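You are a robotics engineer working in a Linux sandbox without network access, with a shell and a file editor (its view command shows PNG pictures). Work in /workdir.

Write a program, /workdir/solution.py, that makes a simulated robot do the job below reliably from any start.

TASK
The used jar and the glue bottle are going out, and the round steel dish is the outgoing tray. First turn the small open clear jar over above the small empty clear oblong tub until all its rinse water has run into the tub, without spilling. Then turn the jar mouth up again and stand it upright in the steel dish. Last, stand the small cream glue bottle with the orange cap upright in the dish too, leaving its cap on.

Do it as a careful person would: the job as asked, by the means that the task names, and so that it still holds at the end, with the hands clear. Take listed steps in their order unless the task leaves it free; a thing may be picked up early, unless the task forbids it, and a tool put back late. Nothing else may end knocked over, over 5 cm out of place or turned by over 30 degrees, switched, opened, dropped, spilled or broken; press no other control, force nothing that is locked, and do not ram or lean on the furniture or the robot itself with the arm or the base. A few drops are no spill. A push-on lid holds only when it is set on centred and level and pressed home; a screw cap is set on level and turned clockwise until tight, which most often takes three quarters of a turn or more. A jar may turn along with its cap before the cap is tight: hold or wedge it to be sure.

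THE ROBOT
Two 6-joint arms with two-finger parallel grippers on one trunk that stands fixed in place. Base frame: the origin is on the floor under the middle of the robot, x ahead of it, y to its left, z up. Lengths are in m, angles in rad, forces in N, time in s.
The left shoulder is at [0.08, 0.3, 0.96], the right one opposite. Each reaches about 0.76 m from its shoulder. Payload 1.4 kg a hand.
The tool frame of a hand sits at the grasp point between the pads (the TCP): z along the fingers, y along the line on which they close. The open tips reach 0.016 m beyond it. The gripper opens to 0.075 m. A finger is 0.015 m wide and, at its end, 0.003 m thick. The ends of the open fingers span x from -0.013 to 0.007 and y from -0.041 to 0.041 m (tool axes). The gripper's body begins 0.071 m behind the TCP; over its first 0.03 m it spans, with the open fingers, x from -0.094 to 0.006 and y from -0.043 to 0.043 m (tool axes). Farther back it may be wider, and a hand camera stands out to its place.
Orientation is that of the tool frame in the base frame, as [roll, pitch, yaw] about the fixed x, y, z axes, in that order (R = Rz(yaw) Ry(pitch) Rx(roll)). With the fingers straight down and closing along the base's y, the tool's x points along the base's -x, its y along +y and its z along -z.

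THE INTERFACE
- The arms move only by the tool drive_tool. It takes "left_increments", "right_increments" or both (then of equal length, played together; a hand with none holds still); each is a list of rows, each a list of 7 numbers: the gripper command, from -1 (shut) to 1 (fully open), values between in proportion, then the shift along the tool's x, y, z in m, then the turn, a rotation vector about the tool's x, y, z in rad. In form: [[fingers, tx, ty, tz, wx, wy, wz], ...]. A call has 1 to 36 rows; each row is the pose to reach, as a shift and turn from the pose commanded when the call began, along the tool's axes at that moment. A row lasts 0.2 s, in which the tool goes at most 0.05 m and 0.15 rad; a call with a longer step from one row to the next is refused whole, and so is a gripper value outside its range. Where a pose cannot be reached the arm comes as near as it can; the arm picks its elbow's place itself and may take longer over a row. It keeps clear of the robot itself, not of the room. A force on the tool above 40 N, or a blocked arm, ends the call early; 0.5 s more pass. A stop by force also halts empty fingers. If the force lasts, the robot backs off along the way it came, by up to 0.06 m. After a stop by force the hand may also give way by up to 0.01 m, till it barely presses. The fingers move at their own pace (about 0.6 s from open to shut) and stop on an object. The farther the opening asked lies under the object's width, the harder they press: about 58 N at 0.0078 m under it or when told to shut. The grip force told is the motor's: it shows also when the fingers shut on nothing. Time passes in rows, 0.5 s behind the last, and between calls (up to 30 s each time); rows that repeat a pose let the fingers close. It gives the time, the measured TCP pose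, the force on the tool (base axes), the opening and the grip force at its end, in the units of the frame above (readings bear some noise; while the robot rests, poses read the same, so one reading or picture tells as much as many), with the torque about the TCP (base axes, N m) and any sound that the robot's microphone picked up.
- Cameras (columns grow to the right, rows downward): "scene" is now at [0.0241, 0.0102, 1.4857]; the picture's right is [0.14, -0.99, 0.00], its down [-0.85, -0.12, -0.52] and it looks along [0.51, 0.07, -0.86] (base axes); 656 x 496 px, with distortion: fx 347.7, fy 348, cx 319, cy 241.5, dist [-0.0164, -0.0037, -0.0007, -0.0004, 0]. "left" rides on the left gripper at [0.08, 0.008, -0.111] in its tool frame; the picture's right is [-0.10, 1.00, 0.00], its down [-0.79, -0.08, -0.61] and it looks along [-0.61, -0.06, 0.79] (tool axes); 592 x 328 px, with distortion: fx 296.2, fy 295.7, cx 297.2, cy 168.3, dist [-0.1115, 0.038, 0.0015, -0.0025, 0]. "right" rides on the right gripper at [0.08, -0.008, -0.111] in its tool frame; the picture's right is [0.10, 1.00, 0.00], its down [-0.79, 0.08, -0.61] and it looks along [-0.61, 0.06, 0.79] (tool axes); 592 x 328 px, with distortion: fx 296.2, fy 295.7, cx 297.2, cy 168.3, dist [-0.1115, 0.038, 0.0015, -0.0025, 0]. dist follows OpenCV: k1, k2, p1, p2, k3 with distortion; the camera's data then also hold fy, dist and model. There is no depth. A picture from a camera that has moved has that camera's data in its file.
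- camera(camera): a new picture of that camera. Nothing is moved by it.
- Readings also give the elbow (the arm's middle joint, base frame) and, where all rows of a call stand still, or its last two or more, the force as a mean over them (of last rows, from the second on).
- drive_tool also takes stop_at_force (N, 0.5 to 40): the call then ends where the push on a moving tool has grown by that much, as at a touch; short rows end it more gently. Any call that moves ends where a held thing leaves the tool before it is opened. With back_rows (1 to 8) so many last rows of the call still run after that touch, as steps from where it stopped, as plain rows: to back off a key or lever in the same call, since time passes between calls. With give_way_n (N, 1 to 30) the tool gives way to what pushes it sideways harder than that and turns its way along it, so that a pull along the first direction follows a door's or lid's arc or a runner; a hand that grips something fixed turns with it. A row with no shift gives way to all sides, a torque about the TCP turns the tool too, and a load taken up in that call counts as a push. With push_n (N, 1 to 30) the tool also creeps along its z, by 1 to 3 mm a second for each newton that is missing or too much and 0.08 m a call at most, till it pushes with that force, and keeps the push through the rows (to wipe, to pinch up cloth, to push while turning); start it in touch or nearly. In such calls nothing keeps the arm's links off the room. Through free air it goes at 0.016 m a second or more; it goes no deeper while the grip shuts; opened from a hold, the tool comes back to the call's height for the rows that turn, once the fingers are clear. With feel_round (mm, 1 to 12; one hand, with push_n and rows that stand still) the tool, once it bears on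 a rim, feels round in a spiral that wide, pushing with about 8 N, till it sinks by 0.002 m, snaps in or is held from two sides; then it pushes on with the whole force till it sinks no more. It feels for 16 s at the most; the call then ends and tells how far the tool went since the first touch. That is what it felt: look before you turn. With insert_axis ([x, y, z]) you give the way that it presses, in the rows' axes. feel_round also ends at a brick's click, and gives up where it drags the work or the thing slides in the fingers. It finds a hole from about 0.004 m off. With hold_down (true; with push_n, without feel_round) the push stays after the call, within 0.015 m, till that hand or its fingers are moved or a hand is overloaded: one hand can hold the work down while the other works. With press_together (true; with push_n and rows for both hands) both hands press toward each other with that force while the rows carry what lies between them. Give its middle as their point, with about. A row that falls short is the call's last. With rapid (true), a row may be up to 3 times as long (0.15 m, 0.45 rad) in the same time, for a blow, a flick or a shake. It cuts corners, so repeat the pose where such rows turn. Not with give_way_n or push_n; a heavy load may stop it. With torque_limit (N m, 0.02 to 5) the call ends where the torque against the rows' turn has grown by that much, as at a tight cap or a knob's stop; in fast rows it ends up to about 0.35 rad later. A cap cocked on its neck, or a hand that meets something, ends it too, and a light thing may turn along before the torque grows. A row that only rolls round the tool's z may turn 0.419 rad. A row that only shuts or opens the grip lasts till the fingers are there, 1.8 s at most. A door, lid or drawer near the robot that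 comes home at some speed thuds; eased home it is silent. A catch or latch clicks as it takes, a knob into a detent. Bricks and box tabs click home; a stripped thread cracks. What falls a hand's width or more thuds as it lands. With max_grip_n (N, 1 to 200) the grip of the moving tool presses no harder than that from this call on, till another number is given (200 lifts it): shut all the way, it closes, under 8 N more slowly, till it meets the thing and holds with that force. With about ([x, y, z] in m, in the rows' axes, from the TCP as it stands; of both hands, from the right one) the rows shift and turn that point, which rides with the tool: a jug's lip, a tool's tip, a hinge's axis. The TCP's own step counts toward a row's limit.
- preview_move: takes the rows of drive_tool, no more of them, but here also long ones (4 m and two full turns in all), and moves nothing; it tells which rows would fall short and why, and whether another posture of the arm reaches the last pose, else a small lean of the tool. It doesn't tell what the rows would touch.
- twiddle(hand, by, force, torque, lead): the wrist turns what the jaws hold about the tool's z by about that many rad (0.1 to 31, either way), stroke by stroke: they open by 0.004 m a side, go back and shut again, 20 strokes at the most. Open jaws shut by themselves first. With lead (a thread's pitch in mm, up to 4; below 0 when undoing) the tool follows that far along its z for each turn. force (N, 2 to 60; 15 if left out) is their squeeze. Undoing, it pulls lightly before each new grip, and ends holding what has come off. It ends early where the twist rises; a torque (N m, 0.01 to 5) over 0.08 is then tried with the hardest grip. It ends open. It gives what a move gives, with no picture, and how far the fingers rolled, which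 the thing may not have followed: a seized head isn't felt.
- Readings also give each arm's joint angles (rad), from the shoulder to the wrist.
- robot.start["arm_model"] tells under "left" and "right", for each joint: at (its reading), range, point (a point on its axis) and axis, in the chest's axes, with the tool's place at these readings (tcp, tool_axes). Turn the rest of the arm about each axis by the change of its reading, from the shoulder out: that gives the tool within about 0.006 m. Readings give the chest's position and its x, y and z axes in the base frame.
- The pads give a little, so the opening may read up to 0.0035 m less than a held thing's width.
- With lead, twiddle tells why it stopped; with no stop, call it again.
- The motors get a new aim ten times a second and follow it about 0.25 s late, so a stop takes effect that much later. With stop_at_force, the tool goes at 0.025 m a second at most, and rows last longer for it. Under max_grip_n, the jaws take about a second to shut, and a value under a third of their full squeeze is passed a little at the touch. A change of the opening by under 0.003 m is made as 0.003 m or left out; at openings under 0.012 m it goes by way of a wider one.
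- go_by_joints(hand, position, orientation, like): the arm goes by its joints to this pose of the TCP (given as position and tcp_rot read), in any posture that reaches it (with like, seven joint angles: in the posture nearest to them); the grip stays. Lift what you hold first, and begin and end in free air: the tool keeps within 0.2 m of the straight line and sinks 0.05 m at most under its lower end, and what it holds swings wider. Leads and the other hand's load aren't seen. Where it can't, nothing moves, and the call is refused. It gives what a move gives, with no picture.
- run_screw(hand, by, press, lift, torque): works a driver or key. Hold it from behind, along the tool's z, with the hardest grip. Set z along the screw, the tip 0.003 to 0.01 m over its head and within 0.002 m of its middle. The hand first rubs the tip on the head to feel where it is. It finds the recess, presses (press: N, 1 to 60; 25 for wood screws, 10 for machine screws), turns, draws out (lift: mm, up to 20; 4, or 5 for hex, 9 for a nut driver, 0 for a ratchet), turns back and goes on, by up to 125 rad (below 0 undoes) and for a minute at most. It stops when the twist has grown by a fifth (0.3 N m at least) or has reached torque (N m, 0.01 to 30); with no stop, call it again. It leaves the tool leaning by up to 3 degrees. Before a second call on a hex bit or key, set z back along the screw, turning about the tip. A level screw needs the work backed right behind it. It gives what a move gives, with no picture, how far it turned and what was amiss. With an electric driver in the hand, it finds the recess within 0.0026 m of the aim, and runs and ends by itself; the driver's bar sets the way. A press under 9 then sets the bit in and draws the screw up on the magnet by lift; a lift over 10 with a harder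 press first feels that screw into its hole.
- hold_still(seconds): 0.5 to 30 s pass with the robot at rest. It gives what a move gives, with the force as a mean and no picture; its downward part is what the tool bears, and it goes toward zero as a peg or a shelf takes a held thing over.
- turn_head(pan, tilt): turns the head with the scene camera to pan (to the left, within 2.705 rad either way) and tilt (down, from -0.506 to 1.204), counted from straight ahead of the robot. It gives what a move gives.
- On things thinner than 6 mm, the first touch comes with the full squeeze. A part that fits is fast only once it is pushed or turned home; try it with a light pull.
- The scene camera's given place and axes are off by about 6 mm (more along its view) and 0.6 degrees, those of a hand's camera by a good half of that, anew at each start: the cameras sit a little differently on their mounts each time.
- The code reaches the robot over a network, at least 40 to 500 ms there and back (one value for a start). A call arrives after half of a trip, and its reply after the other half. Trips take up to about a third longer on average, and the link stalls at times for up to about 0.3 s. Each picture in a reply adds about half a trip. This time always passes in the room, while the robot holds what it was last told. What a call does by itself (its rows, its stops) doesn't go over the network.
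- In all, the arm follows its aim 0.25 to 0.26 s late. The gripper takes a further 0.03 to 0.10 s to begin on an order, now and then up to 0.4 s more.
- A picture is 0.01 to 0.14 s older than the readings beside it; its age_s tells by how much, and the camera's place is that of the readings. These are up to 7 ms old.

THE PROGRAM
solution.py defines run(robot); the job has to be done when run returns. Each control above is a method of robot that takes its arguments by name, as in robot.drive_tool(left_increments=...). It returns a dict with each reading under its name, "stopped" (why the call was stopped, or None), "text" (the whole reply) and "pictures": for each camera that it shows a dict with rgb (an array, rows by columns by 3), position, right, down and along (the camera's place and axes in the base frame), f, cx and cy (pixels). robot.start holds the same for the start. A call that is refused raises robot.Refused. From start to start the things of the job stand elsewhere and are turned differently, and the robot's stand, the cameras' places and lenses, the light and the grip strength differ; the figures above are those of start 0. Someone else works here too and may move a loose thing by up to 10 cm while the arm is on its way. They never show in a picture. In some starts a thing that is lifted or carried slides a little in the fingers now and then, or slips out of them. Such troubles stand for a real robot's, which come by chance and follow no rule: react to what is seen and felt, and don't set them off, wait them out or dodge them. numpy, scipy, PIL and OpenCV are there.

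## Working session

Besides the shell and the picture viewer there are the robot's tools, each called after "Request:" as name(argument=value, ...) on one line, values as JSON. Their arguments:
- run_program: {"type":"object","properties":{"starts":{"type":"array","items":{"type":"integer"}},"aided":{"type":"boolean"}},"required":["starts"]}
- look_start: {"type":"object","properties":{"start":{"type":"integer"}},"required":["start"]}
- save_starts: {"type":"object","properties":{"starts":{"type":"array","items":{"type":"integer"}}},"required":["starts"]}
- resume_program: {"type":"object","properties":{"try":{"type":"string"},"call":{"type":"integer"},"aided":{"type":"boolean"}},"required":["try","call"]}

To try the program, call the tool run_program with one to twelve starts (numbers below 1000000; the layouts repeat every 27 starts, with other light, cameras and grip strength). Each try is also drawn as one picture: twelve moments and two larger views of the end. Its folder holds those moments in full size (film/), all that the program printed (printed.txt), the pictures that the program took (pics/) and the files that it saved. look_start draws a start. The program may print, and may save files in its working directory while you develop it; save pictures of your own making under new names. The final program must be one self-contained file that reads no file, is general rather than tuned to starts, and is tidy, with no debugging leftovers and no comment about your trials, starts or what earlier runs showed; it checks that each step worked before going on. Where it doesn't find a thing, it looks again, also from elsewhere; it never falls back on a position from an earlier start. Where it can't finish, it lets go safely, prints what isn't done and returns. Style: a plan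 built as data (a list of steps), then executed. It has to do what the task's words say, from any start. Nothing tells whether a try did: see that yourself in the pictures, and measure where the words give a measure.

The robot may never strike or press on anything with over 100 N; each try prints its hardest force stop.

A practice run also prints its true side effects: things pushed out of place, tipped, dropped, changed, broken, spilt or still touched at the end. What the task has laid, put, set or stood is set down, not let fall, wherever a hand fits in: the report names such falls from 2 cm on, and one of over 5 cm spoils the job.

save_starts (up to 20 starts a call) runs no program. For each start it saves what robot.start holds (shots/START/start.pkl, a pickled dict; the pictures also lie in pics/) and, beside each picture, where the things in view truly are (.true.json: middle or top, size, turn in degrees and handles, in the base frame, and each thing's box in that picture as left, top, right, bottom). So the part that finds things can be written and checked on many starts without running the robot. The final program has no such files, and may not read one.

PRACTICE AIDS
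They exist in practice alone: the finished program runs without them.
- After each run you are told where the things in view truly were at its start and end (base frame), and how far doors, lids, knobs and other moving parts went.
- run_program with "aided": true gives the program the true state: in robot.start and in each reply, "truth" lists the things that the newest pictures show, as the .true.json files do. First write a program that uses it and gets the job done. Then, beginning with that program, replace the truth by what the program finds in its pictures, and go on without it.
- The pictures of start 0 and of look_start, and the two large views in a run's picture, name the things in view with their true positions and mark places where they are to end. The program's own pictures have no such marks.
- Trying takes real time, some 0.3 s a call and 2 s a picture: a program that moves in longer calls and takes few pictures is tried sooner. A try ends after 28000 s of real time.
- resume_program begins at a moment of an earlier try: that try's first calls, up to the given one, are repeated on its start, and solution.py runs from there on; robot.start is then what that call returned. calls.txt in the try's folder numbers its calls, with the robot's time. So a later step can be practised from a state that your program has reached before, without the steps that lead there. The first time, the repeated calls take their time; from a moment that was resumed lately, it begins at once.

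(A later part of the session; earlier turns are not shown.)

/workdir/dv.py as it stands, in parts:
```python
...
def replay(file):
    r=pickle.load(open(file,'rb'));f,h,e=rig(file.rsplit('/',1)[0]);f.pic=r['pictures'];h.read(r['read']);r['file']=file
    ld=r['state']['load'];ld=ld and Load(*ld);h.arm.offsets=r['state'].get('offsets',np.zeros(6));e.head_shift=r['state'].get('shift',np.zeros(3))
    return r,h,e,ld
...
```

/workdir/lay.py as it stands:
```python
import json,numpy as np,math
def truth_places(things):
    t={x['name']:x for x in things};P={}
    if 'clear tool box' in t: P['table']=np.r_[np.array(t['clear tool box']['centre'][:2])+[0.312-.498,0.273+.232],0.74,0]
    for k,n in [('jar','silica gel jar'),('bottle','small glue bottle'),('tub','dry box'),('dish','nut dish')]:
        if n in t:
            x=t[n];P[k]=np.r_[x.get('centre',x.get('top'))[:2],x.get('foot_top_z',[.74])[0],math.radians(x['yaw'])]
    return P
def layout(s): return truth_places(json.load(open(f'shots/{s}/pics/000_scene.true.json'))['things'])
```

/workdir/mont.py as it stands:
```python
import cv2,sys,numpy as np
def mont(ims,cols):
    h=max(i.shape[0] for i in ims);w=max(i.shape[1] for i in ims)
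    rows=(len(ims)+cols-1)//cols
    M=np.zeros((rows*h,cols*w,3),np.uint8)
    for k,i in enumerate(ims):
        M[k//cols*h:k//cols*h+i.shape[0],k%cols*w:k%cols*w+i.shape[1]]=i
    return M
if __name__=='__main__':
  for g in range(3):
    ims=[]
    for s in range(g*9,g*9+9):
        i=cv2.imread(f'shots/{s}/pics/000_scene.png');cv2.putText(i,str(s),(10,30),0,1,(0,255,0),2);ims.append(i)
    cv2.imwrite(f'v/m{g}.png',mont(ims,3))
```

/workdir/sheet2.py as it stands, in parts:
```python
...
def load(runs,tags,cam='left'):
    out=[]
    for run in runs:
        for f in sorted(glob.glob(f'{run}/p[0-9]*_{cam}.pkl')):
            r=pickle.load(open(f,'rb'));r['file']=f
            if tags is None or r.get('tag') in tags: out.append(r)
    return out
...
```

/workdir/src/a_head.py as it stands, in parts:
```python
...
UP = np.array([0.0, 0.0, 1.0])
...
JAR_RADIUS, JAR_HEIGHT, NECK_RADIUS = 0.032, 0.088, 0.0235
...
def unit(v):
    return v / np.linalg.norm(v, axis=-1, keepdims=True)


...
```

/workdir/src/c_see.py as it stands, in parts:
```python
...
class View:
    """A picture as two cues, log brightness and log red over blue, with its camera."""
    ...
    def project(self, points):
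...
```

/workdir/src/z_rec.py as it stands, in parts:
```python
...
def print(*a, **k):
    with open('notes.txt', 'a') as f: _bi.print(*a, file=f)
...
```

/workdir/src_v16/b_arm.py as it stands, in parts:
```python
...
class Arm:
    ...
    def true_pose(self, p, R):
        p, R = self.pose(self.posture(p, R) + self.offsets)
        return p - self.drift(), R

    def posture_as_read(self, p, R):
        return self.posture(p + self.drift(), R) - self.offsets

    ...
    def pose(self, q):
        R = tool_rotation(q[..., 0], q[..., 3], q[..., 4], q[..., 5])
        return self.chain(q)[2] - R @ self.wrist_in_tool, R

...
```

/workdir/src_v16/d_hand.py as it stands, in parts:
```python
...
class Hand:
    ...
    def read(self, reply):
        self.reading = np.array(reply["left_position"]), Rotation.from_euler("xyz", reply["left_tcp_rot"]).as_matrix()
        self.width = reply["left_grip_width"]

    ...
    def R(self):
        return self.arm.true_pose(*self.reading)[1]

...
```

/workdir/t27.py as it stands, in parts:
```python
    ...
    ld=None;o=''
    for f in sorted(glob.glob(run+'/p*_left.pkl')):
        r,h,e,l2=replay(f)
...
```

View /workdir/runs/019_start116/film.png

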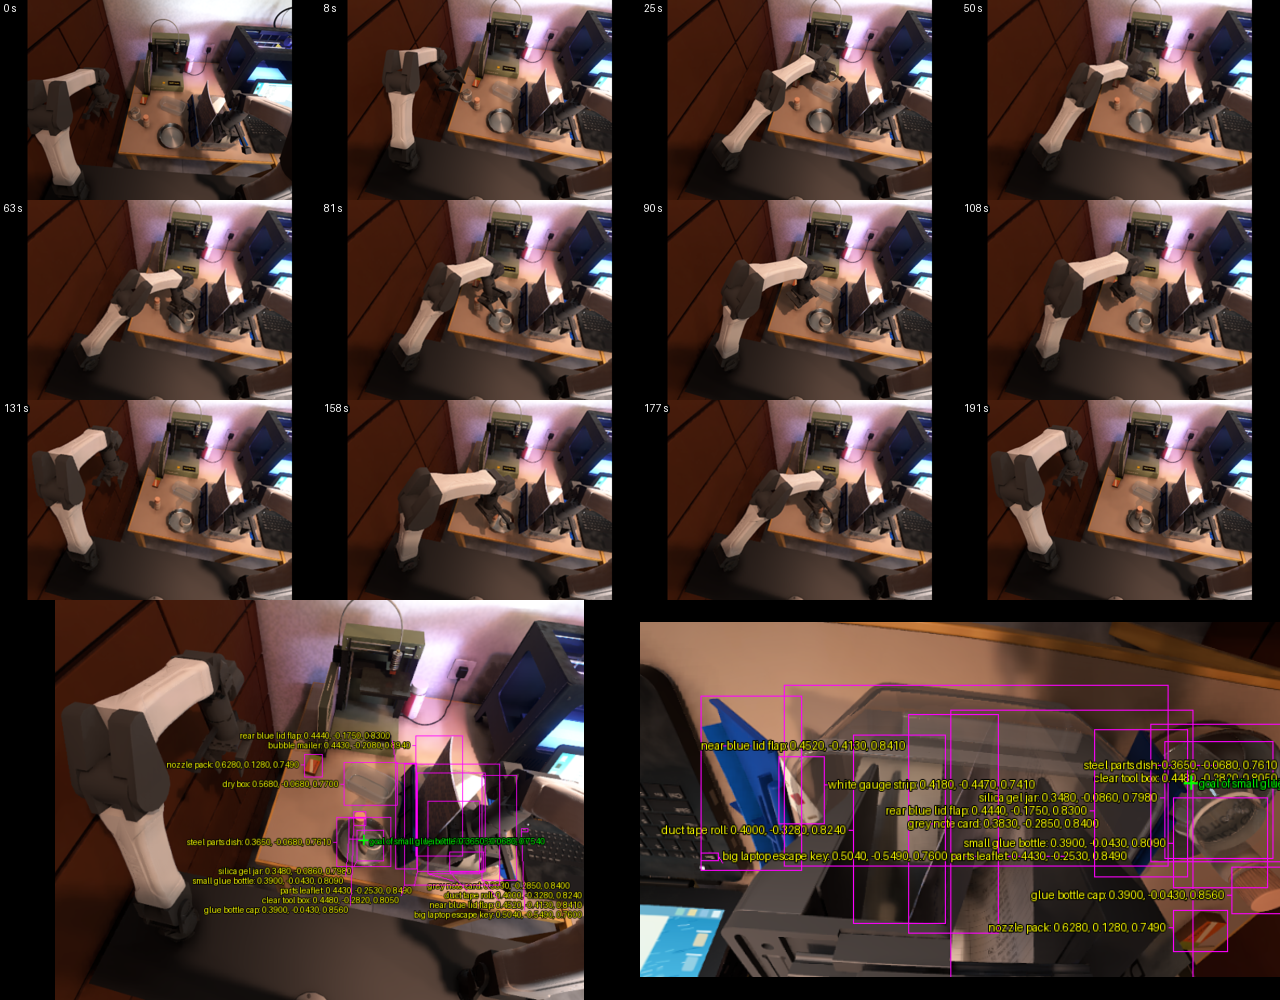

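```bash
cd /workdir; sed -n 18,34p runs/019_start116/calls.txt | cut -c1-260; cat pr.py; cat src/z_rec.py; ls runs/019_start116/film
```

```text
18 25.2 s drive_tool
19 25.2 s camera
20 27.0 s camera
21 31.5 s drive_tool
22 31.6 s camera
23 33.5 s camera
24 41.8 s drive_tool
25 45.2 s drive_tool
26 49.9 s drive_tool
27 53.7 s drive_tool
28 53.8 s camera
29 57.6 s drive_tool
30 57.6 s camera
31 58.0 s camera
32 60.7 s drive_tool
33 60.8 s camera
34 63.0 s drive_tool
"""true place of the jar's lip over the tub at the end of the pour"""
from dv import *
D=np.degrees
np.set_printoptions(precision=0)
for run in sum([sorted(glob.glob('runs/'+g)) for g in sys.argv[1].split(',')],[]):
    log,st=pickle.load(open(run+'/log.pkl','rb'));o=run[5:].ljust(15);tub=None;last=None
    for i,(c,n,k,r) in enumerate(log):
        T={t['name']:t for t in r.get('truth',[])};tub=T.get('dry box',tub)
        if 'silica gel jar' in T and T['silica gel jar']['tilt']>125 and k.get('left_increments',[0,1])[-1]==k.get('left_increments',[0,1])[-2]: last=T['silica gel jar'],r,tub
    if last:
        t,r,tub=last;R=Rotation.from_euler('xyz',r['left_tcp_rot']).as_matrix();ax=R@(.5,0,-.866);ax=unit(ax*(1,1,0))*np.sin(rad(t['tilt']))+UP*np.cos(rad(t['tilt']))
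        lip=t['centre']+.044*ax+NECK_RADIUS*unit(ax*ax[2]-UP)-np.r_[tub['centre'][:2],.801]
        o+=f" tilt {t['tilt']:3d} lip {str(lip*1000):17s} across {(lip@turn(2,rad(tub['yaw'])))[1]*1000:4.0f}"
    print(o)


import pickle as _pk, builtins as _bi, time as _tm
def print(*a, **k):
    with open('notes.txt', 'a') as f: _bi.print(*a, file=f)
_NAMES = {'silica gel jar': 'jar', 'small glue bottle': 'bottle', 'dry box': 'tub', 'nut dish': 'dish'}
class Rec:
    """practice recorder"""
    def __init__(self, robot):
        self.r, self.start, self.Refused, self.n, self.last, self.seen, self.calls = robot, robot.start, robot.Refused, 0, robot.start, {}, 0
        self.log, self.stack, self.job, self.pend = [], [], None, None
        self.note(robot.start)
    def note(self, rep):
        for t in rep.get('truth', []):
            if t['name'] in _NAMES:
                n = _NAMES[t['name']]
                c = np.array(t.get('centre', t.get('top'))); o = self.seen.get(n)
                held = self.job and self.job.load and self.job.load.name == n
                if o is not None and np.linalg.norm(c - o) > 0.0025 and not held: print('   * moved', n, o, '->', c, 'tilt', t.get('tilt'), 'call', self.calls)
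                self.seen[n] = c
    def __getattr__(self, name):
        f = getattr(self.r, name)
        def call(**k):
            rep = f(**k); self.calls += 1
            self.note(rep)
            if 'left_position' in rep:
                self.last = rep
                self.log.append((self.calls, name, k, {a: b for a, b in rep.items() if a != 'pictures'}))
                if rep.get('stopped'): print('   * stopped', self.calls, rep['stopped'])
                for line in rep['text'].split('\n'):
                    if 'sound' in line or 'heard' in line: print('   * ', self.calls, line[:200])
            if name == 'camera':
                self.n += 1; j = self.job
                state = dict(places=dict(j.places), seats=dict(j.seats), load=j.load and (j.load.name, j.load.foot, j.load.axis, None, j.load.wet), aim=j.hand.aim, offsets=j.arm.offsets.copy(), shift=j.eyes.head_shift.copy(), emptied=j.emptied)
                _pk.dump({'pictures': rep['pictures'], 'truth': rep.get('truth'), 'tag': '/'.join(self.stack), 'call': self.calls, 'state': state,
                          'read': {a: b for a, b in self.last.items() if a not in ('pictures', 'truth', 'arm_model')}}, open(f"p{self.n:03d}_{k['camera']}.pkl", 'wb'))
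            return rep
        return call
_REC = None
def _mm(v): return np.round(np.asarray(v) * 1000).astype(int)
def _wrap(cls, name, after=None, tag=True):
    f = getattr(cls, name)
    def g(self, *a, **k):
        if tag: _REC.stack.append(name + (':' + a[0] if a and isinstance(a[0], str) else ''))
        try: out = f(self, *a, **k)
        finally:
            if tag: _REC.stack.pop()
        if after: after(self, out, *a, **k)
        return out
    setattr(cls, name, g)
_scores = []
_locate = Shape.locate
def _loc(self, *a, **k):
    least, self.least = self.least, -9
    try: s = _locate(self, *a, **k)
    finally: self.least = least
    _scores.append(s.score)
    return s if s.score >= least else None
Shape.locate = _loc
def _measured(self, out, name, place, *a):
    tr = _REC.seen.get(name); cal = isinstance(place, dict)
    if cal: place = place[name]
    print(f"  {_REC.calls:3d} p{_REC.n:03d} {'/'.join(_REC.stack):44s} {name} sc {_scores[-1]:.2f}", 'NONE' if out is None else
          f"d {_mm((out - place)[:3])} rel {_mm(out[:3] - self.hand.p)}" + (f" true-app {_mm(tr[:2] - out[:2])}" if tr is not None else ''), 'lag', _mm(self.hand.lag()),
          f"off {np.degrees(self.hand.arm.offsets[3:]).round(1)} sh {_mm(self.head_shift[:2])}" if cal else '')
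def _loaded(self, out, load):
    print(f"  {_REC.calls:3d} p{_REC.n:03d}    load sc {_scores[-1]:.2f} grip {_mm(-load.foot @ load.axes())} pitch {180 - math.degrees(math.asin(-load.axis[2])):.0f} side {math.degrees(load.axis[1]):.0f} wet {load.wet} {getattr(self, '_w', 0):.2f} w {self.hand.width}")
_match = Shape.match
def _m(self, view, poses, pixels):
    out = _match(self, view, poses, pixels)
    if self is WATER: _REC.job.eyes._w = out[0][0]
    return out
Shape.match = _m
_survey = Eyes.survey
def _sv(self, view, places, names):
    _scores.clear(); _survey(self, view, places, names)
    print(f"  {_REC.calls:3d} p{_REC.n:03d} survey", np.round(_scores, 2), {n: (_mm(places[n][:2] - _REC.seen[n][:2]).tolist() if n in _REC.seen else _mm(places[n][:2]).tolist()) if n in places else None for n in names})
Eyes.survey = _sv
_wrap(Eyes, 'measure', _measured, False); _wrap(Eyes, 'calibrate', _measured, False); _wrap(Eyes, 'check_load', _loaded, False)
for _n in ('take', 'pour', 'stand', 'confirm', 'sight', 'watch', 'come_down', 'recover', 'find', 'give_up'): _wrap(Job, _n)
_wrap(Job, 'grasp_axes', lambda s, o, n: print('  grasp', n, round(math.degrees(math.atan2(-o[2, 2], -o[2, 0]))), 'az', round(math.degrees(math.atan2(-o[0, 1], o[1, 1])))))
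_grip = Hand.grip
def _g(self, opening, *a):
    if _REC.stack and _REC.stack[-1] == 'set_down': print('  release at', _mm(self.p[2] - _REC.z), 'lag', _mm(self.lag()))
    _grip(self, opening, *a)
Hand.grip = _g
_sd = Job.set_down
def _s(self, z): _REC.z = z; _sd(self, z)
Job.set_down = _s; _wrap(Job, 'set_down')
_init = Job.__init__
def _i(self, robot): _init(self, robot); _REC.job = self
Job.__init__ = _i
PLAN = [(w, getattr(Job, f.__name__), *a) for w, f, *a in PLAN]
_run = run
def run(robot):
    global _REC
    np.set_printoptions(precision=4, suppress=True, linewidth=200)
    _REC = Rec(robot); t0 = _tm.process_time()
    try: _run(_REC)
    finally:
        print('cpu', round(_tm.process_time() - t0), 'calls', _REC.calls, 'seats', {k: _mm(v[:2]).tolist() for k, v in _REC.job.seats.items()}, 'true', {k: _mm(_REC.seen[k][:2] - _REC.seen['dish'][:2]).tolist() for k in ('jar', 'bottle') if k in _REC.seen and 'dish' in _REC.seen})
        _pk.dump((_REC.log, {a: b for a, b in robot.start.items() if a != 'pictures'}), open('log.pkl', 'wb'))
00_0s.png
01_8s.png
02_25s.png
03_50s.png
04_63s.png
05_81s.png
06_90s.png
07_108s.png
08_131s.png
09_158s.png
10_177s.png
11_191s.png
```

```bash
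cd /workdir; cat src/c_shapes.py | sed -n 1,200p; ls runs/019_start116/pics | head -40; cat dv.py
```

```text
# ---------------------------------------------------------------------------- how the things look

TUB_RIM = hoop(TUB_HEIGHT - 0.002, TUB_HALF, TUB_CORNER, 48)
TUB_FOOT = hoop(0.002, (0.069, 0.034), 0.012, 48)
DISH_RIM = hoop(DISH_HEIGHT, DISH_RADIUS, count=48)
DISH_FLOOR = hoop(DISH_FLOOR_Z - TABLE_Z, DISH_FLOOR_RADIUS, count=48)
CAP_TOP, CAP_FOOT = hoop(BOTTLE_HEIGHT, CAP_RADIUS), hoop(0.091, CAP_RADIUS)
BOTTLE_WALL = hoop(0.08, BOTTLE_RADIUS), hoop(0.002, BOTTLE_RADIUS)
RING = [Edge(sharp, hoop(RING_HEIGHT, radius)) for radius in (NECK_RADIUS, RING_RADIUS)]
WATER_LINE = Edge(stripe((0, -0.06), floor=0), hoop(0.006, 0.0295))   # bluish, gone once the jar is empty
WATER = Shape([WATER_LINE], 0.17, RING_HEIGHT, 0.25)

TABLE_CORNER = Shape([Edge(cooler, line((0.02, -0.007, 0), (0.5, -0.007, 0), (0, 1, 0))),
                      Edge(lighter, line((0.02, 0, 0), (0.5, 0, 0), (0, 1, 0))),
                      Edge(cooler, line((0.007, -0.02, 0), (0.007, -0.4, 0), (-1, 0, 0)), weight=2)], 0.55, enough=0.25)
FROM_AFAR = {
    "dish": Shape([Edge(sharp, DISH_RIM), Edge(cooler, DISH_RIM), Edge(lighter, DISH_FLOOR),
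                   Edge(patch((0, -0.38), (0.6, 0.12)), DISH_FLOOR)], 0.28),
    "jar": Shape([Edge(cooler, hoop(0.053, JAR_RADIUS), hoop(0.003, JAR_RADIUS), (0, 1, 1)),
                  Edge(cooler, hoop(RING_HEIGHT, 0.028), hoop(0.06, 0.028), (1, 0, 0), 0.5),
                  Edge(stripe((0.12, -0.03)), hoop(RING_HEIGHT, 0.0252), weight=1.5)], 0.26),
    "bottle": Shape([Edge(patch((0.21, 0.18), (0.18, 0.09)), CAP_TOP, weight=2), Edge(lighter, CAP_TOP, weight=0.5),
                     Edge(warmer, CAP_TOP, CAP_FOOT, (1, 0.5, 1), 0.5),
                     Edge(patch((0, -0.08), (0.3, 0.06)), *BOTTLE_WALL, (0, 2, 0.5))], 0.18),
    "tub": Shape([Edge(cooler, TUB_RIM, TUB_FOOT), Edge(patch((0.1, -0.17), (0.3, 0.08)), TUB_RIM, TUB_FOOT)], 0.33),
}
CLOSE_UP = {
    "jar": Shape([*RING, WATER_LINE], 0.17, RING_HEIGHT, 0.25, rad(0.8)),
    "bottle": Shape([Edge(sharp, CAP_TOP), Edge(warmer, CAP_TOP, CAP_FOOT),
                     Edge(sharp, *BOTTLE_WALL, (0, 2, 1))], 0.22, BOTTLE_HEIGHT, 0.25, rad(1.5)),
    "dish": Shape([Edge(sharp, DISH_RIM), Edge(cooler, DISH_RIM, weight=0.5), Edge(sharp, DISH_FLOOR)],
                  0.17, DISH_HEIGHT, 0.25),
    "tub": Shape([Edge(cooler, TUB_RIM, TUB_FOOT), Edge(sharp, TUB_RIM), Edge(sharp, TUB_FOOT, weight=0.5)],
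                 0.19, TUB_HEIGHT, 0.25),
}
EMPTY_JAR = Shape(RING, 0.22, RING_HEIGHT, 0.25, rad(6))
IN_HAND = {"jar": replace(EMPTY_JAR, pivot=0.005), "bottle": replace(CLOSE_UP["bottle"], least=0.18, pivot=0.062)}

# A finger's outline for the hand camera, in tool axes, with y counted from its inner face.
FINGER_BACK = np.array([(0.007, 0.003, 0.011), (0.006, 0.0068, -0.007), (0.006, 0.023, -0.047)])
FINGER_FACE = np.array([(-0.0084, 0, 0.0135), (-0.0375, 0, -0.030)])
FINGER_ENDS = np.array([(0.007, 0, 0.015), (0.006, 0.024, -0.07), (-0.06, 0, -0.06), (-0.06, 0.024, -0.07)])
RACK = np.array([(0.007, y, z) for y in (-0.06, 0.06) for z in (-0.065, -0.1)])


def finger(points, side, opening):
    return (points + (0, opening / 2, 0)) * (1, side, 1)


OPEN_FINGERS = Shape([Edge(contrast, line(*finger(ends, side, MAX_OPENING), (0, side * way, 0), 12))
                      for ends, way in ((FINGER_BACK[:2], 1), (FINGER_BACK[1:], 1), (FINGER_FACE, -1))
                      for side in (-1, 1)], 0.5)


000_left.json
000_left.png
000_right.json
000_right.png
000_scene.json
000_scene.png
002_scene.json
002_scene.png
006_scene.json
006_scene.png
007_left.json
007_left.png
010_left.json
010_left.png
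014_left.json
014_left.png
016_left.json
016_left.png
020_left.json
020_left.png
022_scene.json
022_scene.png
023_left.json
023_left.png
026_scene.json
026_scene.png
027_left.json
027_left.png
034_left.json
034_left.png
037_scene.json
037_scene.png
038_left.json
038_left.png
040_left.json
040_left.png
044_left.json
044_left.png
047_left.json
047_left.png
"""offline replay helpers"""
exec(''.join(open(f'/workdir/src/{f}.py').read() for f in ['a_head','b_arm','c_see','c_shapes','d_hand','c_eyes','e_plan']))
import pickle,sys,glob,functools,time,types
from mont import mont
from lay import truth_places
np.set_printoptions(precision=3,suppress=True,linewidth=220)
cv2.setNumThreads(1)
class Fake:
    def __init__(s,start): s.start=start;s.pic=None
    def camera(s,camera): return {'pictures':s.pic}
@functools.cache
def rig(run):
    st=pickle.load(open(run+'/log.pkl','rb'))[1]
    if 'pictures' not in st:
        st['pictures']=pickle.load(open(f"shots/{run.split('start')[1]}/start.pkl",'rb'))['pictures']
    f=Fake(st);h=Hand(f);return f,h,Eyes(f,h)
def replay(file):
    r=pickle.load(open(file,'rb'));f,h,e=rig(file.rsplit('/',1)[0]);f.pic=r['pictures'];h.read(r['read']);r['file']=file
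    ld=r['state']['load'];ld=ld and Load(*ld);h.arm.offsets=r['state'].get('offsets',np.zeros(6));e.head_shift=r['state'].get('shift',np.zeros(3))
    return r,h,e,ld
def draw(pic,v,items,box,sc,label):
    x0,y0,x1,y1=box;im=pic['rgb'][...,::-1].copy();im[np.isnan(v.cues[...,0])]//=3
    im=cv2.resize(cv2.convertScaleAbs(im[y0:y1,x0:x1],alpha=1.3),None,fx=sc,fy=sc,interpolation=cv2.INTER_CUBIC if sc>1 else cv2.INTER_AREA)
    for shape,foot,R,col in items:
        eye=((v.p-foot)@R)[None]
        for e in shape.edges:
            p,n,w=e.seen_from(eye);p=p.reshape(-1,3)[w[0]>0]
            for u in (v.project(foot+p@R.T)-(x0,y0)+.5)*sc-.5:
                if np.abs(u).max()<1e4: cv2.circle(im,tuple(np.round(u).astype(int).tolist()),1,col,-1)
    cv2.putText(im,label,(4,12),0,.4,(0,255,255),1);return im
```

```bash
cd /workdir; python3 - <<'E'
import pickle, cv2, numpy as np
ims=[]
for n in ('p006_left','p007_left','p009_left','p011_left'):
    d=pickle.load(open(f'runs/019_start116/{n}.pkl','rb')); ims.append(d['pictures']['left']['rgb'][:,:,::-1])
a=np.vstack([np.hstack(ims[:2]),np.hstack(ims[2:])])
cv2.imwrite('v/a.png',a)
ims=[]
for n in ('02_25s','03_50s','08_131s','11_191s'):
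    im=cv2.imread(f'runs/019_start116/film/{n}.png'); print(im.shape)
    ims.append(cv2.resize(im[120:330,260:520],None,fx=2.6,fy=2.6,interpolation=cv2.INTER_CUBIC))
cv2.imwrite('v/b.png',np.vstack([np.hstack(ims[:2]),np.hstack(ims[2:])]))
E
```

```text
(400, 640, 3)
(400, 640, 3)
(400, 640, 3)
(400, 640, 3)
```

View /workdir/v/a.png

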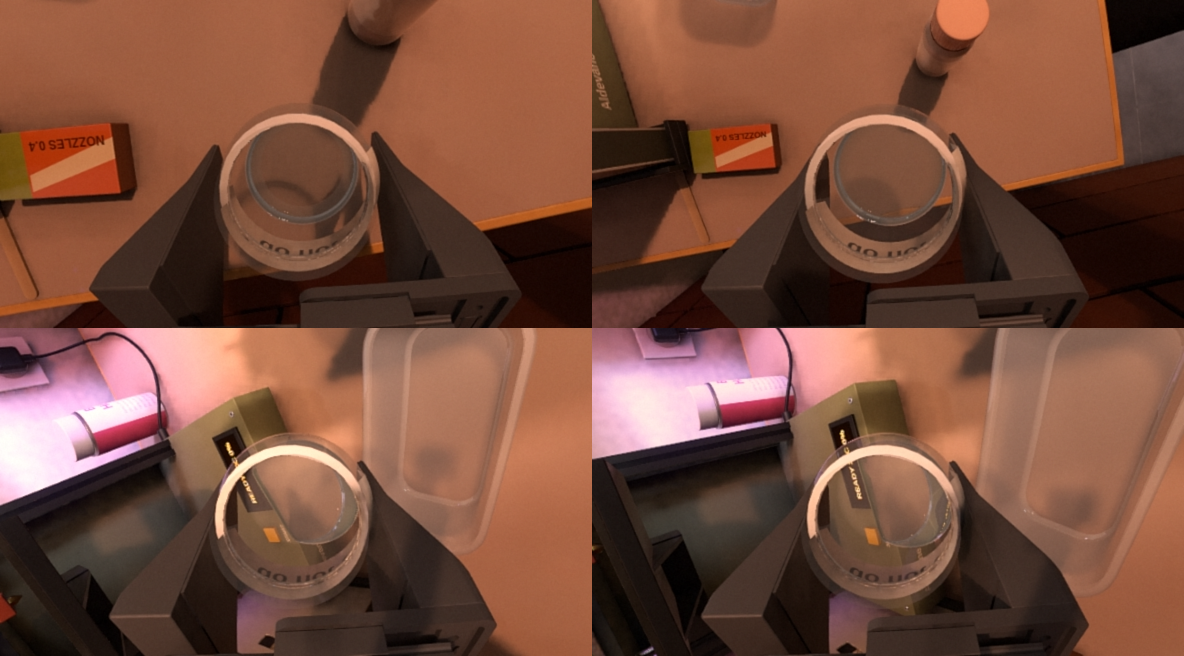

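View /workdir/v/b.png

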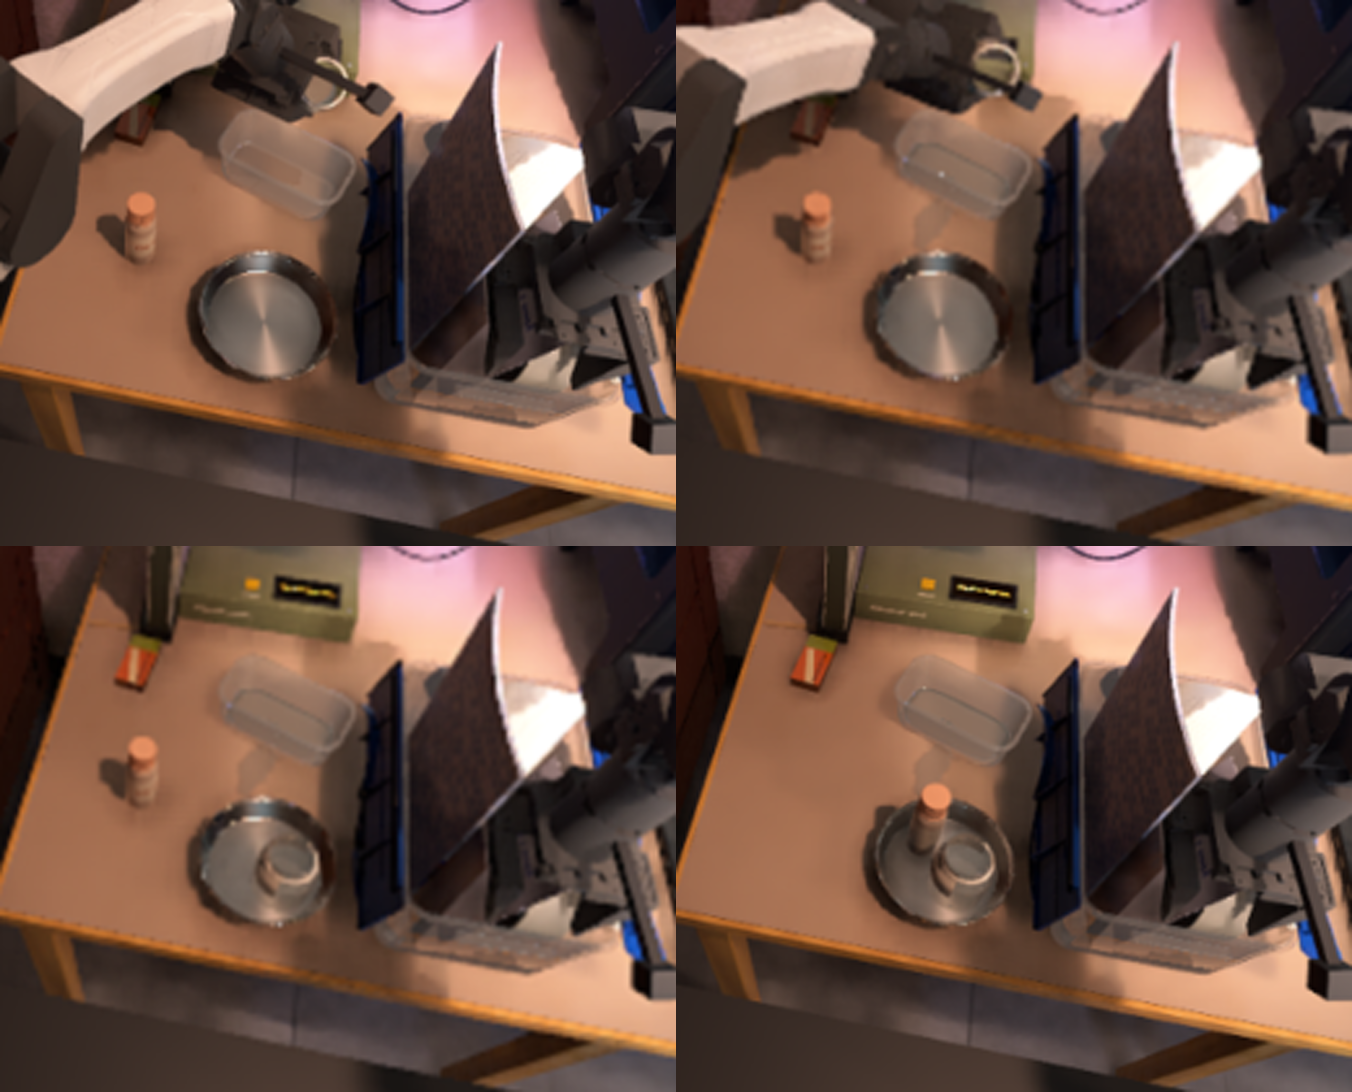

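```bash
cd /workdir; cat mont.py; cat > t30.py <<'E'
"""lip path during the pour (commanded, as true poses) and the table round the tub afterwards, rectified"""
from dv import *
D=np.degrees
np.set_printoptions(precision=0)
ims=[]
for run in sum([sorted(glob.glob('runs/'+g)) for g in sys.argv[1].split(',')],[]):
    log,st=pickle.load(open(run+'/log.pkl','rb'))
    fs=sorted(glob.glob(run+'/p*_scene.pkl'));recs=[pickle.load(open(f,'rb')) for f in fs]
    after=[r for r in recs if r['state'].get('emptied')]
    if not after: continue
    tub=[t for t in recs[0]['truth'] if t['name']=='dry box'][0];c=np.array(tub['centre'])
    best=None
    for r in after:
        v=View(r['pictures']['scene']);v.p=v.p+r['state']['shift']
        g=np.stack(np.meshgrid(np.linspace(.13,-.13,200),np.linspace(.13,-.13,200),indexing='ij'),-1)
        P=np.dstack([g+c[:2],np.full(g.shape[:2],.74)]);uv=v.project(P.reshape(-1,3)).reshape(200,200,2).astype(np.float32)
        im=cv2.remap(r['pictures']['scene']['rgb'][...,::-1].copy(),uv[...,0],uv[...,1],cv2.INTER_CUBIC)
        sc=(im.mean(2)>60).mean()
        if best is None or sc>best[0]: best=sc,im
    im=cv2.convertScaleAbs(best[1],alpha=1.2);cv2.putText(im,run[5:].replace('start',''),(2,10),0,.35,(0,255,255),1);ims.append(im)
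while len(ims)%7: ims.append(ims[0]*0)
cv2.imwrite('v/a.png',np.vstack([np.hstack(ims[i:i+7]) for i in range(0,len(ims),7)]))
E
python3 t30.py '016_*,017_*,018_*,019_*'
```

```text
import cv2,sys,numpy as np
def mont(ims,cols):
    h=max(i.shape[0] for i in ims);w=max(i.shape[1] for i in ims)
    rows=(len(ims)+cols-1)//cols
    M=np.zeros((rows*h,cols*w,3),np.uint8)
    for k,i in enumerate(ims):
        M[k//cols*h:k//cols*h+i.shape[0],k%cols*w:k%cols*w+i.shape[1]]=i
    return M
if __name__=='__main__':
  for g in range(3):
    ims=[]
    for s in range(g*9,g*9+9):
        i=cv2.imread(f'shots/{s}/pics/000_scene.png');cv2.putText(i,str(s),(10,30),0,1,(0,255,0),2);ims.append(i)
    cv2.imwrite(f'v/m{g}.png',mont(ims,3))
```

View /workdir/v/a.png

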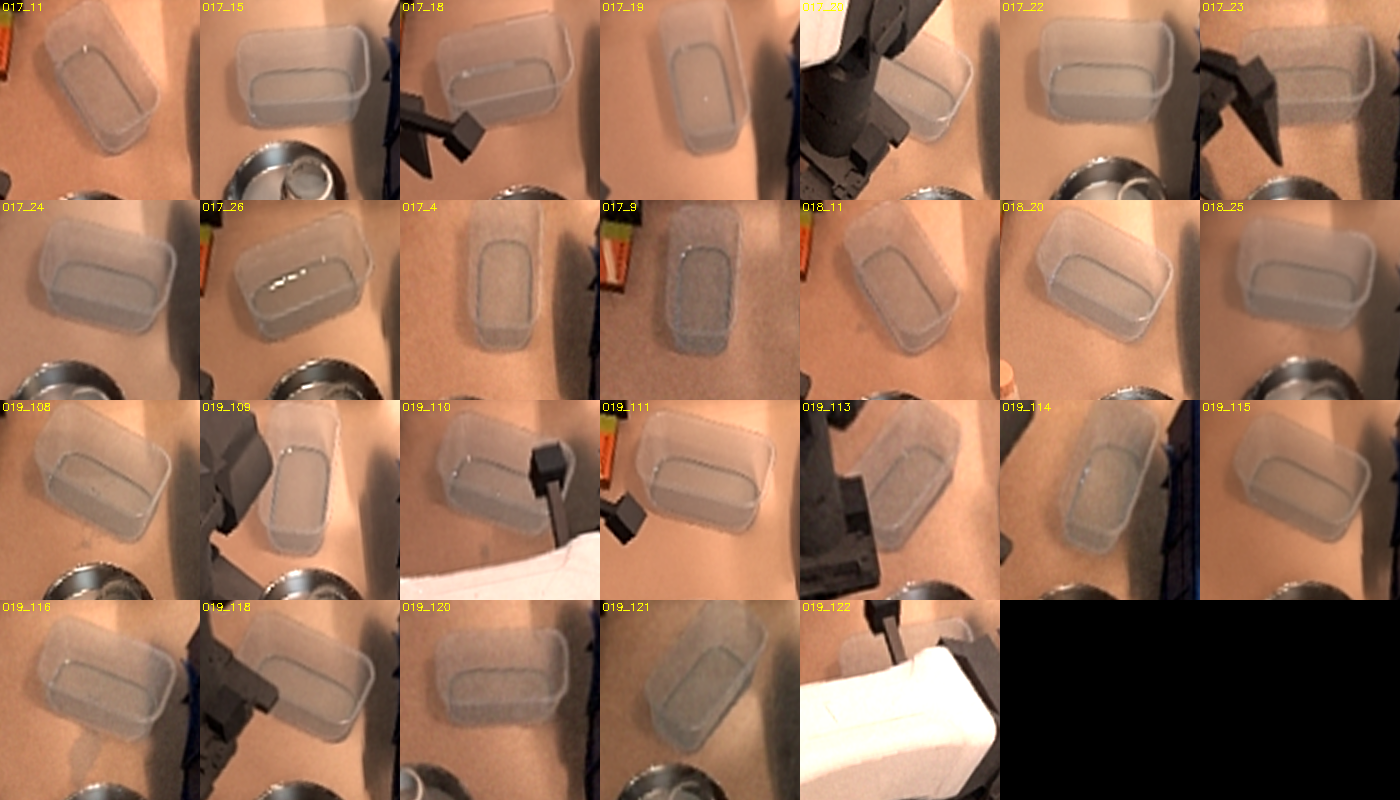

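```bash
cd /workdir; cat > t31.py <<'E'
"""lip path during the pour"""
from dv import *
D=np.degrees
np.set_printoptions(precision=0)
for run in sum([sorted(glob.glob('runs/'+g)) for g in sys.argv[1].split(',')],[]):
    fs=[f for f in sorted(glob.glob(run+'/p*_left.pkl')) if pickle.load(open(f,'rb'))['tag']=='pour']
    f=[f for f in fs if pickle.load(open(f,'rb'))['state']['load'][4]][-2]
    r,h,e,ld=replay(f);log,st=pickle.load(open(run+'/log.pkl','rb'))
    tub=[t for t in pickle.load(open(run+'/p001_scene.pkl','rb'))['truth'] if t['name']=='dry box'][0]
    print(run,f,tub['centre'],tub['yaw'])
    cmd=h.arm.pose(h.arm.posture_as_read(*r['state']['aim']));t=0
    calls=[l for l in log if l[0]>r['call'] and l[1]=='drive_tool'][:2]
    for c,n,k,rep in calls:
        p0,R0=cmd
        for i,row in enumerate(k['left_increments']):
            cmd=p0+R0@row[1:4],R0@Rotation.from_rotvec(row[4:]).as_matrix();p,R=h.arm.true_pose(*cmd);ax=R@ld.axis;t+=.2
            lip=p+R@ld.foot+JAR_HEIGHT*ax+NECK_RADIUS*unit(ax*ax[2]-UP)-np.r_[tub['centre'][:2],.801]
            if i%3==0: print(f"t {t:.1f} tilt {D(np.arccos(ax[2])):.0f} az {D(np.arctan2(ax[1],ax[0])):.0f} lip {lip*1000}")
        h.read(rep);print('  lag',(h.arm.true_pose(*cmd)[0]-h.p)*1000)
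E
python3 t31.py 019_start116,019_start110
```

```text
Traceback (most recent call last):
  File "/workdir/t31.py", line 8, in <module>
    r,h,e,ld=replay(f);log,st=pickle.load(open(run+'/log.pkl','rb'))
             ~~~~~~^^^
  File "/workdir/dv.py", line 18, in replay
    r=pickle.load(open(file,'rb'));f,h,e=rig(file.rsplit('/',1)[0]);f.pic=r['pictures'];h.read(r['read']);r['file']=file
                                         ~~~^^^^^^^^^^^^^^^^^^^^^^^
  File "/workdir/dv.py", line 15, in rig
    st['pictures']=pickle.load(open(f"shots/{run.split('start')[1]}/start.pkl",'rb'))['pictures']
                               ~~~~^^^^^^^^^^^^^^^^^^^^^^^^^^^^^^^^^^^^^^^^^^^^^^^^^
FileNotFoundError: [Errno 2] No such file or directory: 'shots/116/start.pkl'
```

```bash
cd /workdir; cat runs/019_start116/pics/000_left.json; python3 - <<'E'
import pickle
d=pickle.load(open('runs/019_start116/p003_left.pkl','rb'));print({k:(v if k!='rgb' else v.shape) for k,v in d['pictures']['left'].items()})
E
sed -n 1,200p src/c_see.py
```

```text
{"position": [0.3175, 0.3071, 0.9948], "right": [0.1085, 0.9941, -0.0039], "down": [0.7823, -0.083, 0.6173], "along": [0.6134, -0.07, -0.7867], "f": 296.2, "cx": 297.2, "cy": 168.3, "fy": 295.7, "dist": [-0.1115, 0.038, 0.0015, -0.0025, 0], "model": "radial", "age_s": 0.031}{'position': array([0.4657, 0.1767, 1.0089]), 'right': array([-0.9815,  0.1836, -0.0546]), 'down': array([0.1742, 0.9741, 0.144 ]), 'along': array([ 0.0795,  0.1318, -0.9881]), 'f': 296.2, 'cx': 297.2, 'cy': 168.3, 'fy': 295.7, 'dist': array([-0.1115,  0.038 ,  0.0015, -0.0025,  0.    ]), 'model': 'radial', 'age_s': 0.046, 'rgb': (328, 592, 3)}
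# ---------------------------------------------------------------------------- matching shapes

class View:
    """A picture as two cues, log brightness and log red over blue, with its camera."""

    def __init__(self, picture):
        self.p = np.array(picture["position"], float)
        self.R = Rotation.from_matrix(np.c_[picture["right"], picture["down"], picture["along"]]).as_matrix()
        self.focal = np.array([picture["f"], picture.get("fy", picture["f"])])
        self.centre = np.array([picture["cx"], picture["cy"]])
        self.dist = picture.get("dist", np.zeros(5))
        rgb = cv2.GaussianBlur(picture["rgb"].astype(np.float32), (0, 0), 0.8) + 6
        self.cues = np.dstack([np.log(rgb.mean(2)), np.log(rgb[..., 0] / rgb[..., 2])])

    def placed(self, p, R):
        """The same picture with its camera at p, with axes R."""
        other = copy.copy(self)
        other.p, other.R = p, R
        return other

    def within(self, p, R):
        """The same view, told in the axes R at p."""
        return self.placed(R.T @ (self.p - p), R.T @ self.R)

    def project(self, points):
        local = ((points - self.p) @ self.R).astype(np.float32)
        depth = np.maximum(local[..., 2], 1e-3)
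        x, y = local[..., 0] / depth, local[..., 1] / depth
        k1, k2, p1, p2, k3 = map(float, self.dist)
        square = np.minimum(x * x + y * y, 2.5)
        bulge = 1 + square * (k1 + square * (k2 + square * k3))
        bent = [x * bulge + 2 * p1 * x * y + p2 * (square + 2 * x * x),
                y * bulge + 2 * p2 * x * y + p1 * (square + 2 * y * y)]
        return (np.stack(bent, -1) * self.focal + self.centre).astype(np.float32)

    def sample(self, points):
        """Cues at points (poses by points by 3); not a number where they are out of sight."""
        return cv2.remap(self.cues, self.project(points), None, cv2.INTER_LINEAR, borderValue=(math.nan, math.nan))

    def hide(self, centres, radii):
        """Blank out the hull of some balls."""
        around = heading(np.linspace(0, 2 * math.pi, 12, endpoint=False)) @ self.R.T
        rims = self.project(np.asarray(centres)[:, None] + np.reshape(radii, (-1, 1, 1)) * around)
        hull = cv2.convexHull(np.clip(rims, -3000, 3000).reshape(-1, 2).round().astype(np.int32))
        cv2.fillConvexPoly(self.cues, hull, (math.nan, math.nan))

    def balance(self, corner):
        """Count the cues from the colour of the table top that begins at this corner."""
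        x, y = np.meshgrid(np.linspace(0.02, 0.4, 20), np.linspace(-0.36, -0.02, 20))
        self.cues -= np.nanmedian(self.sample(corner[:3] + np.dstack([x, y, 0 * x])), (0, 1))


# Tests of an edge. Each takes a function that gives the cues some steps across the edge
# (outward) and along it, and rates every point of the edge from -1 to 1.

def soft(x):
    return x / (1 + np.abs(x))


def change(a, b):
    return soft(np.linalg.norm((a - b) / np.float32([0.15, 0.12]), axis=-1))


def contrast(at):
    return change(at(-1), at(1))


def sharp(at):
    return contrast(at) - change(at(0, -1), at(0, 1))


def cooler(at):
    return soft((at(1) - at(-1))[..., 1] / 0.06)


def warmer(at):
    return -cooler(at)


def lighter(at):
    return soft((at(-1) - at(1))[..., 0] / 0.15)


def stripe(cue, floor=-1.0):
    """The test for a thin line that stands out to both sides by this much brightness and warmth."""
    def test(at):
        middle, scale = at(0), np.float32(cue) / np.dot(cue, cue)
        return soft(np.maximum(np.minimum((middle - at(-1.3)) @ scale, (middle - at(1.3)) @ scale), floor))
    return test


def patch(colour, tolerance):
    """The test for the rim of a patch with this brightness and warmth, counted from the table's."""
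    def likeness(cues):
        return 1 / (1 + (((cues - np.float32(colour)) / np.float32(tolerance)) ** 2).sum(-1))
    return lambda at: likeness(at(-1)) - likeness(at(1))


def hoop(height, half, corner=None, count=32):
    """Points round a level circle or rounded rectangle, and their outward normals."""
    half = np.broadcast_to(half, 2)
    corner = half[0] if corner is None else corner
    normals = heading(np.linspace(0, 2 * math.pi, 720) + 1e-4)
    points = normals * corner + np.sign(normals) * np.r_[half - corner, 0] + UP * height
    along = np.r_[0, np.cumsum(np.linalg.norm(np.diff(points, axis=0), axis=1))]
    at = (np.arange(count) + 0.5) / count * along[-1]
    points, normals = ([np.interp(at, along, column) for column in part.T] for part in (points, normals))
    return np.transpose(points), unit(np.transpose(normals))


def line(start, end, normal, count=20):
    return np.linspace(start, end, count), np.tile(normal, (count, 1))


@dataclass
class Edge:
    """A line by which a thing shows, and the test for it. With a lower hoop as well, it is the
    outline of the wall between the two; ends tells how much its top, sides and foot count."""
    test: callable
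    upper: tuple
    lower: tuple = None
    ends: tuple = (1, 1, 1)
    weight: float = 1.0

    def seen_from(self, eyes):
        """Points, outward normals and weights, for eyes given in the thing's axes."""
        points, normals = self.upper
        if self.lower is None:
            return points, normals, np.full((len(eyes), len(points)), self.weight / len(points))
        lower, (top, sides, foot) = self.lower[0], self.ends
        facing = np.cross(np.cross(UP, normals), points - lower)
        front = eyes @ facing.T > (facing * points).sum(1)
        parts = [(np.where(front[..., None], lower, points), np.where(front[..., None], self.lower[1], normals),
                  np.where(front, foot, top))]
        turning = front.astype(int) - np.roll(front, 1, 1)
        steps = np.linspace(0.1, 0.9, 5)[:, None]
        for k in (turning.argmax(1), turning.argmin(1)):
            side = lower[k, None] + steps * (points - lower)[k, None]
            parts.append((side, np.broadcast_to(normals[k, None], side.shape),
                          np.repeat(front.any(1)[:, None] * sides, len(steps), 1)))
        points, normals, weights = map(np.hstack, zip(*parts))
        return points, normals, self.weight * weights / np.maximum(weights.sum(1, keepdims=True), 1e-6)


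@dataclass
class Sighting:
    foot: np.ndarray
    R: np.ndarray
    pose: np.ndarray
    score: float


@dataclass
class Shape:
    """The edges of a thing. A pose of it is the place of its foot, its yaw, and its lean
    about x and y; it leans about the point at the height of its plainest edge."""
    edges: list
    least: float        # the lowest score at which it counts as found
    pivot: float = 0.0
    enough: float = 1.0     # with this share of it in sight, the hidden rest is partly excused
    doubt: float = rad(3)   # of the lean that a sighting gives

    def frames(self, poses):
        R = turn(0, poses[..., 4]) @ turn(1, poses[..., 5]) @ turn(2, poses[..., 3])
        return poses[..., :3] + self.pivot * (UP - R[..., 2]), R

    def match(self, view, poses, pixels):
        """For each pose, how well the picture shows the edges there, and what share of them is in sight."""
        feet, R = self.frames(poses)
        eyes, back = ((view.p - feet)[:, None] @ R)[:, 0], np.swapaxes(R, 1, 2)
        total = seen = 0
        for edge in self.edges:
            points, normals, weights = edge.seen_from(eyes)
            points, normals = feet[:, None] + points @ back, normals @ back
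            step = pixels / view.focal[0] * ((points - view.p) @ view.R[:, 2:])
            outward, onward = step * normals, step * np.cross(R[:, None, :, 2], normals)
            values = edge.test(lambda across, along=0: view.sample(points + across * outward + along * onward))
            total, seen = total + np.nansum(values * weights, 1), seen + (np.isfinite(values) * weights).sum(1)
        whole = sum(edge.weight for edge in self.edges)
        return total / whole / np.sqrt(np.maximum(seen / whole, self.enough)), seen / whole

    def locate(self, view, guess, spread, step, pixels=3.0):
        """Try poses in steps over guess +- spread, first the place and yaw, then the lean at the
        best spots, and refine those by sampling. Gives the best sighting, or None if it is too faint."""
        rng, step = np.random.default_rng(0), np.asarray(step, float)
        leaning = (np.arange(6) > 3) & (spread[0] > 0)
        spots, leans = guess + lattice(spread * ~leaning, step), lattice(spread * leaning, step)
        scale = np.add(spread, 1.5 * step) + 1e-9

        def rate(poses, width):
            return self.match(view, poses, width)[0] - 0.02 * (((poses - guess) / scale) ** 2)[:, [2, 4, 5]].sum(1)

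        scores = np.concatenate([rate(part, pixels) for part in np.array_split(spots, len(spots) // 2000 + 1)])
        found = []
        for _ in range(4):
            pose, scatter = spots[scores.argmax()], np.diag(step)
            scores[(np.abs(spots - pose) <= 1.5 * step).all(1)] -= 1
            pose = pose + leans[rate(pose + leans, pixels).argmax()]
            for width in np.maximum(pixels * 0.85 ** np.arange(10), 1.3):
                poses = pose + rng.normal(size=(200, len(scatter))) @ scatter
```

```bash
cd /workdir; python3 - <<'E'
s=open('dv.py').read()
s=s.replace("""        st['pictures']=pickle.load(open(f"shots/{run.split('start')[1]}/start.pkl",'rb'))['pictures']
""","""        import json
        st['pictures']={'left':{**json.load(open(run+'/pics/000_left.json')),'rgb':cv2.imread(run+'/pics/000_left.png')[...,::-1].copy()}}
""")
open('dv.py','w').write(s)
E
python3 t31.py 019_start116,019_start110
```

```text
runs/019_start116 runs/019_start116/p011_left.pkl [0.568, -0.068, 0.77] -112.0
t 0.2 tilt 50 az -178 lip [ -0.  -8. 113.]
t 0.8 tilt 58 az 179 lip [  0.  -8. 108.]
t 1.4 tilt 66 az 176 lip [ 1. -8. 98.]
t 2.0 tilt 74 az 172 lip [ 1. -9. 89.]
t 2.6 tilt 83 az 169 lip [ 1. -9. 79.]
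t 3.2 tilt 91 az 165 lip [  1. -10.  74.]
t 3.8 tilt 99 az 162 lip [  1. -10.  82.]
t 4.4 tilt 108 az 158 lip [  0. -10.  95.]
t 5.0 tilt 115 az 154 lip [ -0. -10. 109.]
t 5.6 tilt 122 az 149 lip [ -1. -11. 121.]
t 6.2 tilt 129 az 143 lip [ -1. -11. 129.]
t 6.8 tilt 140 az 143 lip [ -2. -10. 159.]
  lag [-2. -1. -1.]
t 7.4 tilt 142 az 143 lip [ -2. -10. 163.]
t 8.0 tilt 142 az 143 lip [ -2. -10. 163.]
t 8.6 tilt 142 az 143 lip [ -2. -10. 163.]
t 9.2 tilt 142 az 143 lip [ -2. -10. 163.]
t 9.8 tilt 142 az 143 lip [ -2. -10. 163.]
  lag [-2. -0. -1.]
runs/019_start110 runs/019_start110/p011_left.pkl [0.615, -0.045, 0.77] -110.0
t 0.2 tilt 58 az -177 lip [  5.  -3. 106.]
t 0.8 tilt 66 az -179 lip [ 5. -4. 98.]
t 1.4 tilt 74 az 179 lip [ 5. -4. 90.]
t 2.0 tilt 82 az 176 lip [ 6. -4. 84.]
t 2.6 tilt 91 az 173 lip [ 6. -4. 78.]
t 3.2 tilt 99 az 170 lip [ 5. -5. 81.]
t 3.8 tilt 107 az 166 lip [ 5. -5. 92.]
t 4.4 tilt 115 az 162 lip [  5.  -5. 104.]
t 5.0 tilt 122 az 157 lip [  4.  -6. 114.]
t 5.6 tilt 128 az 152 lip [  4.  -6. 123.]
t 6.2 tilt 136 az 148 lip [  3.  -6. 132.]
t 6.8 tilt 142 az 148 lip [  3.  -6. 137.]
  lag [-0. -2. -7.]
t 7.4 tilt 142 az 148 lip [  3.  -6. 137.]
t 8.0 tilt 142 az 148 lip [  3.  -6. 137.]
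t 8.6 tilt 142 az 148 lip [  3.  -6. 137.]
t 9.2 tilt 142 az 148 lip [  3.  -6. 137.]
  lag [-0. -2. -7.]
```

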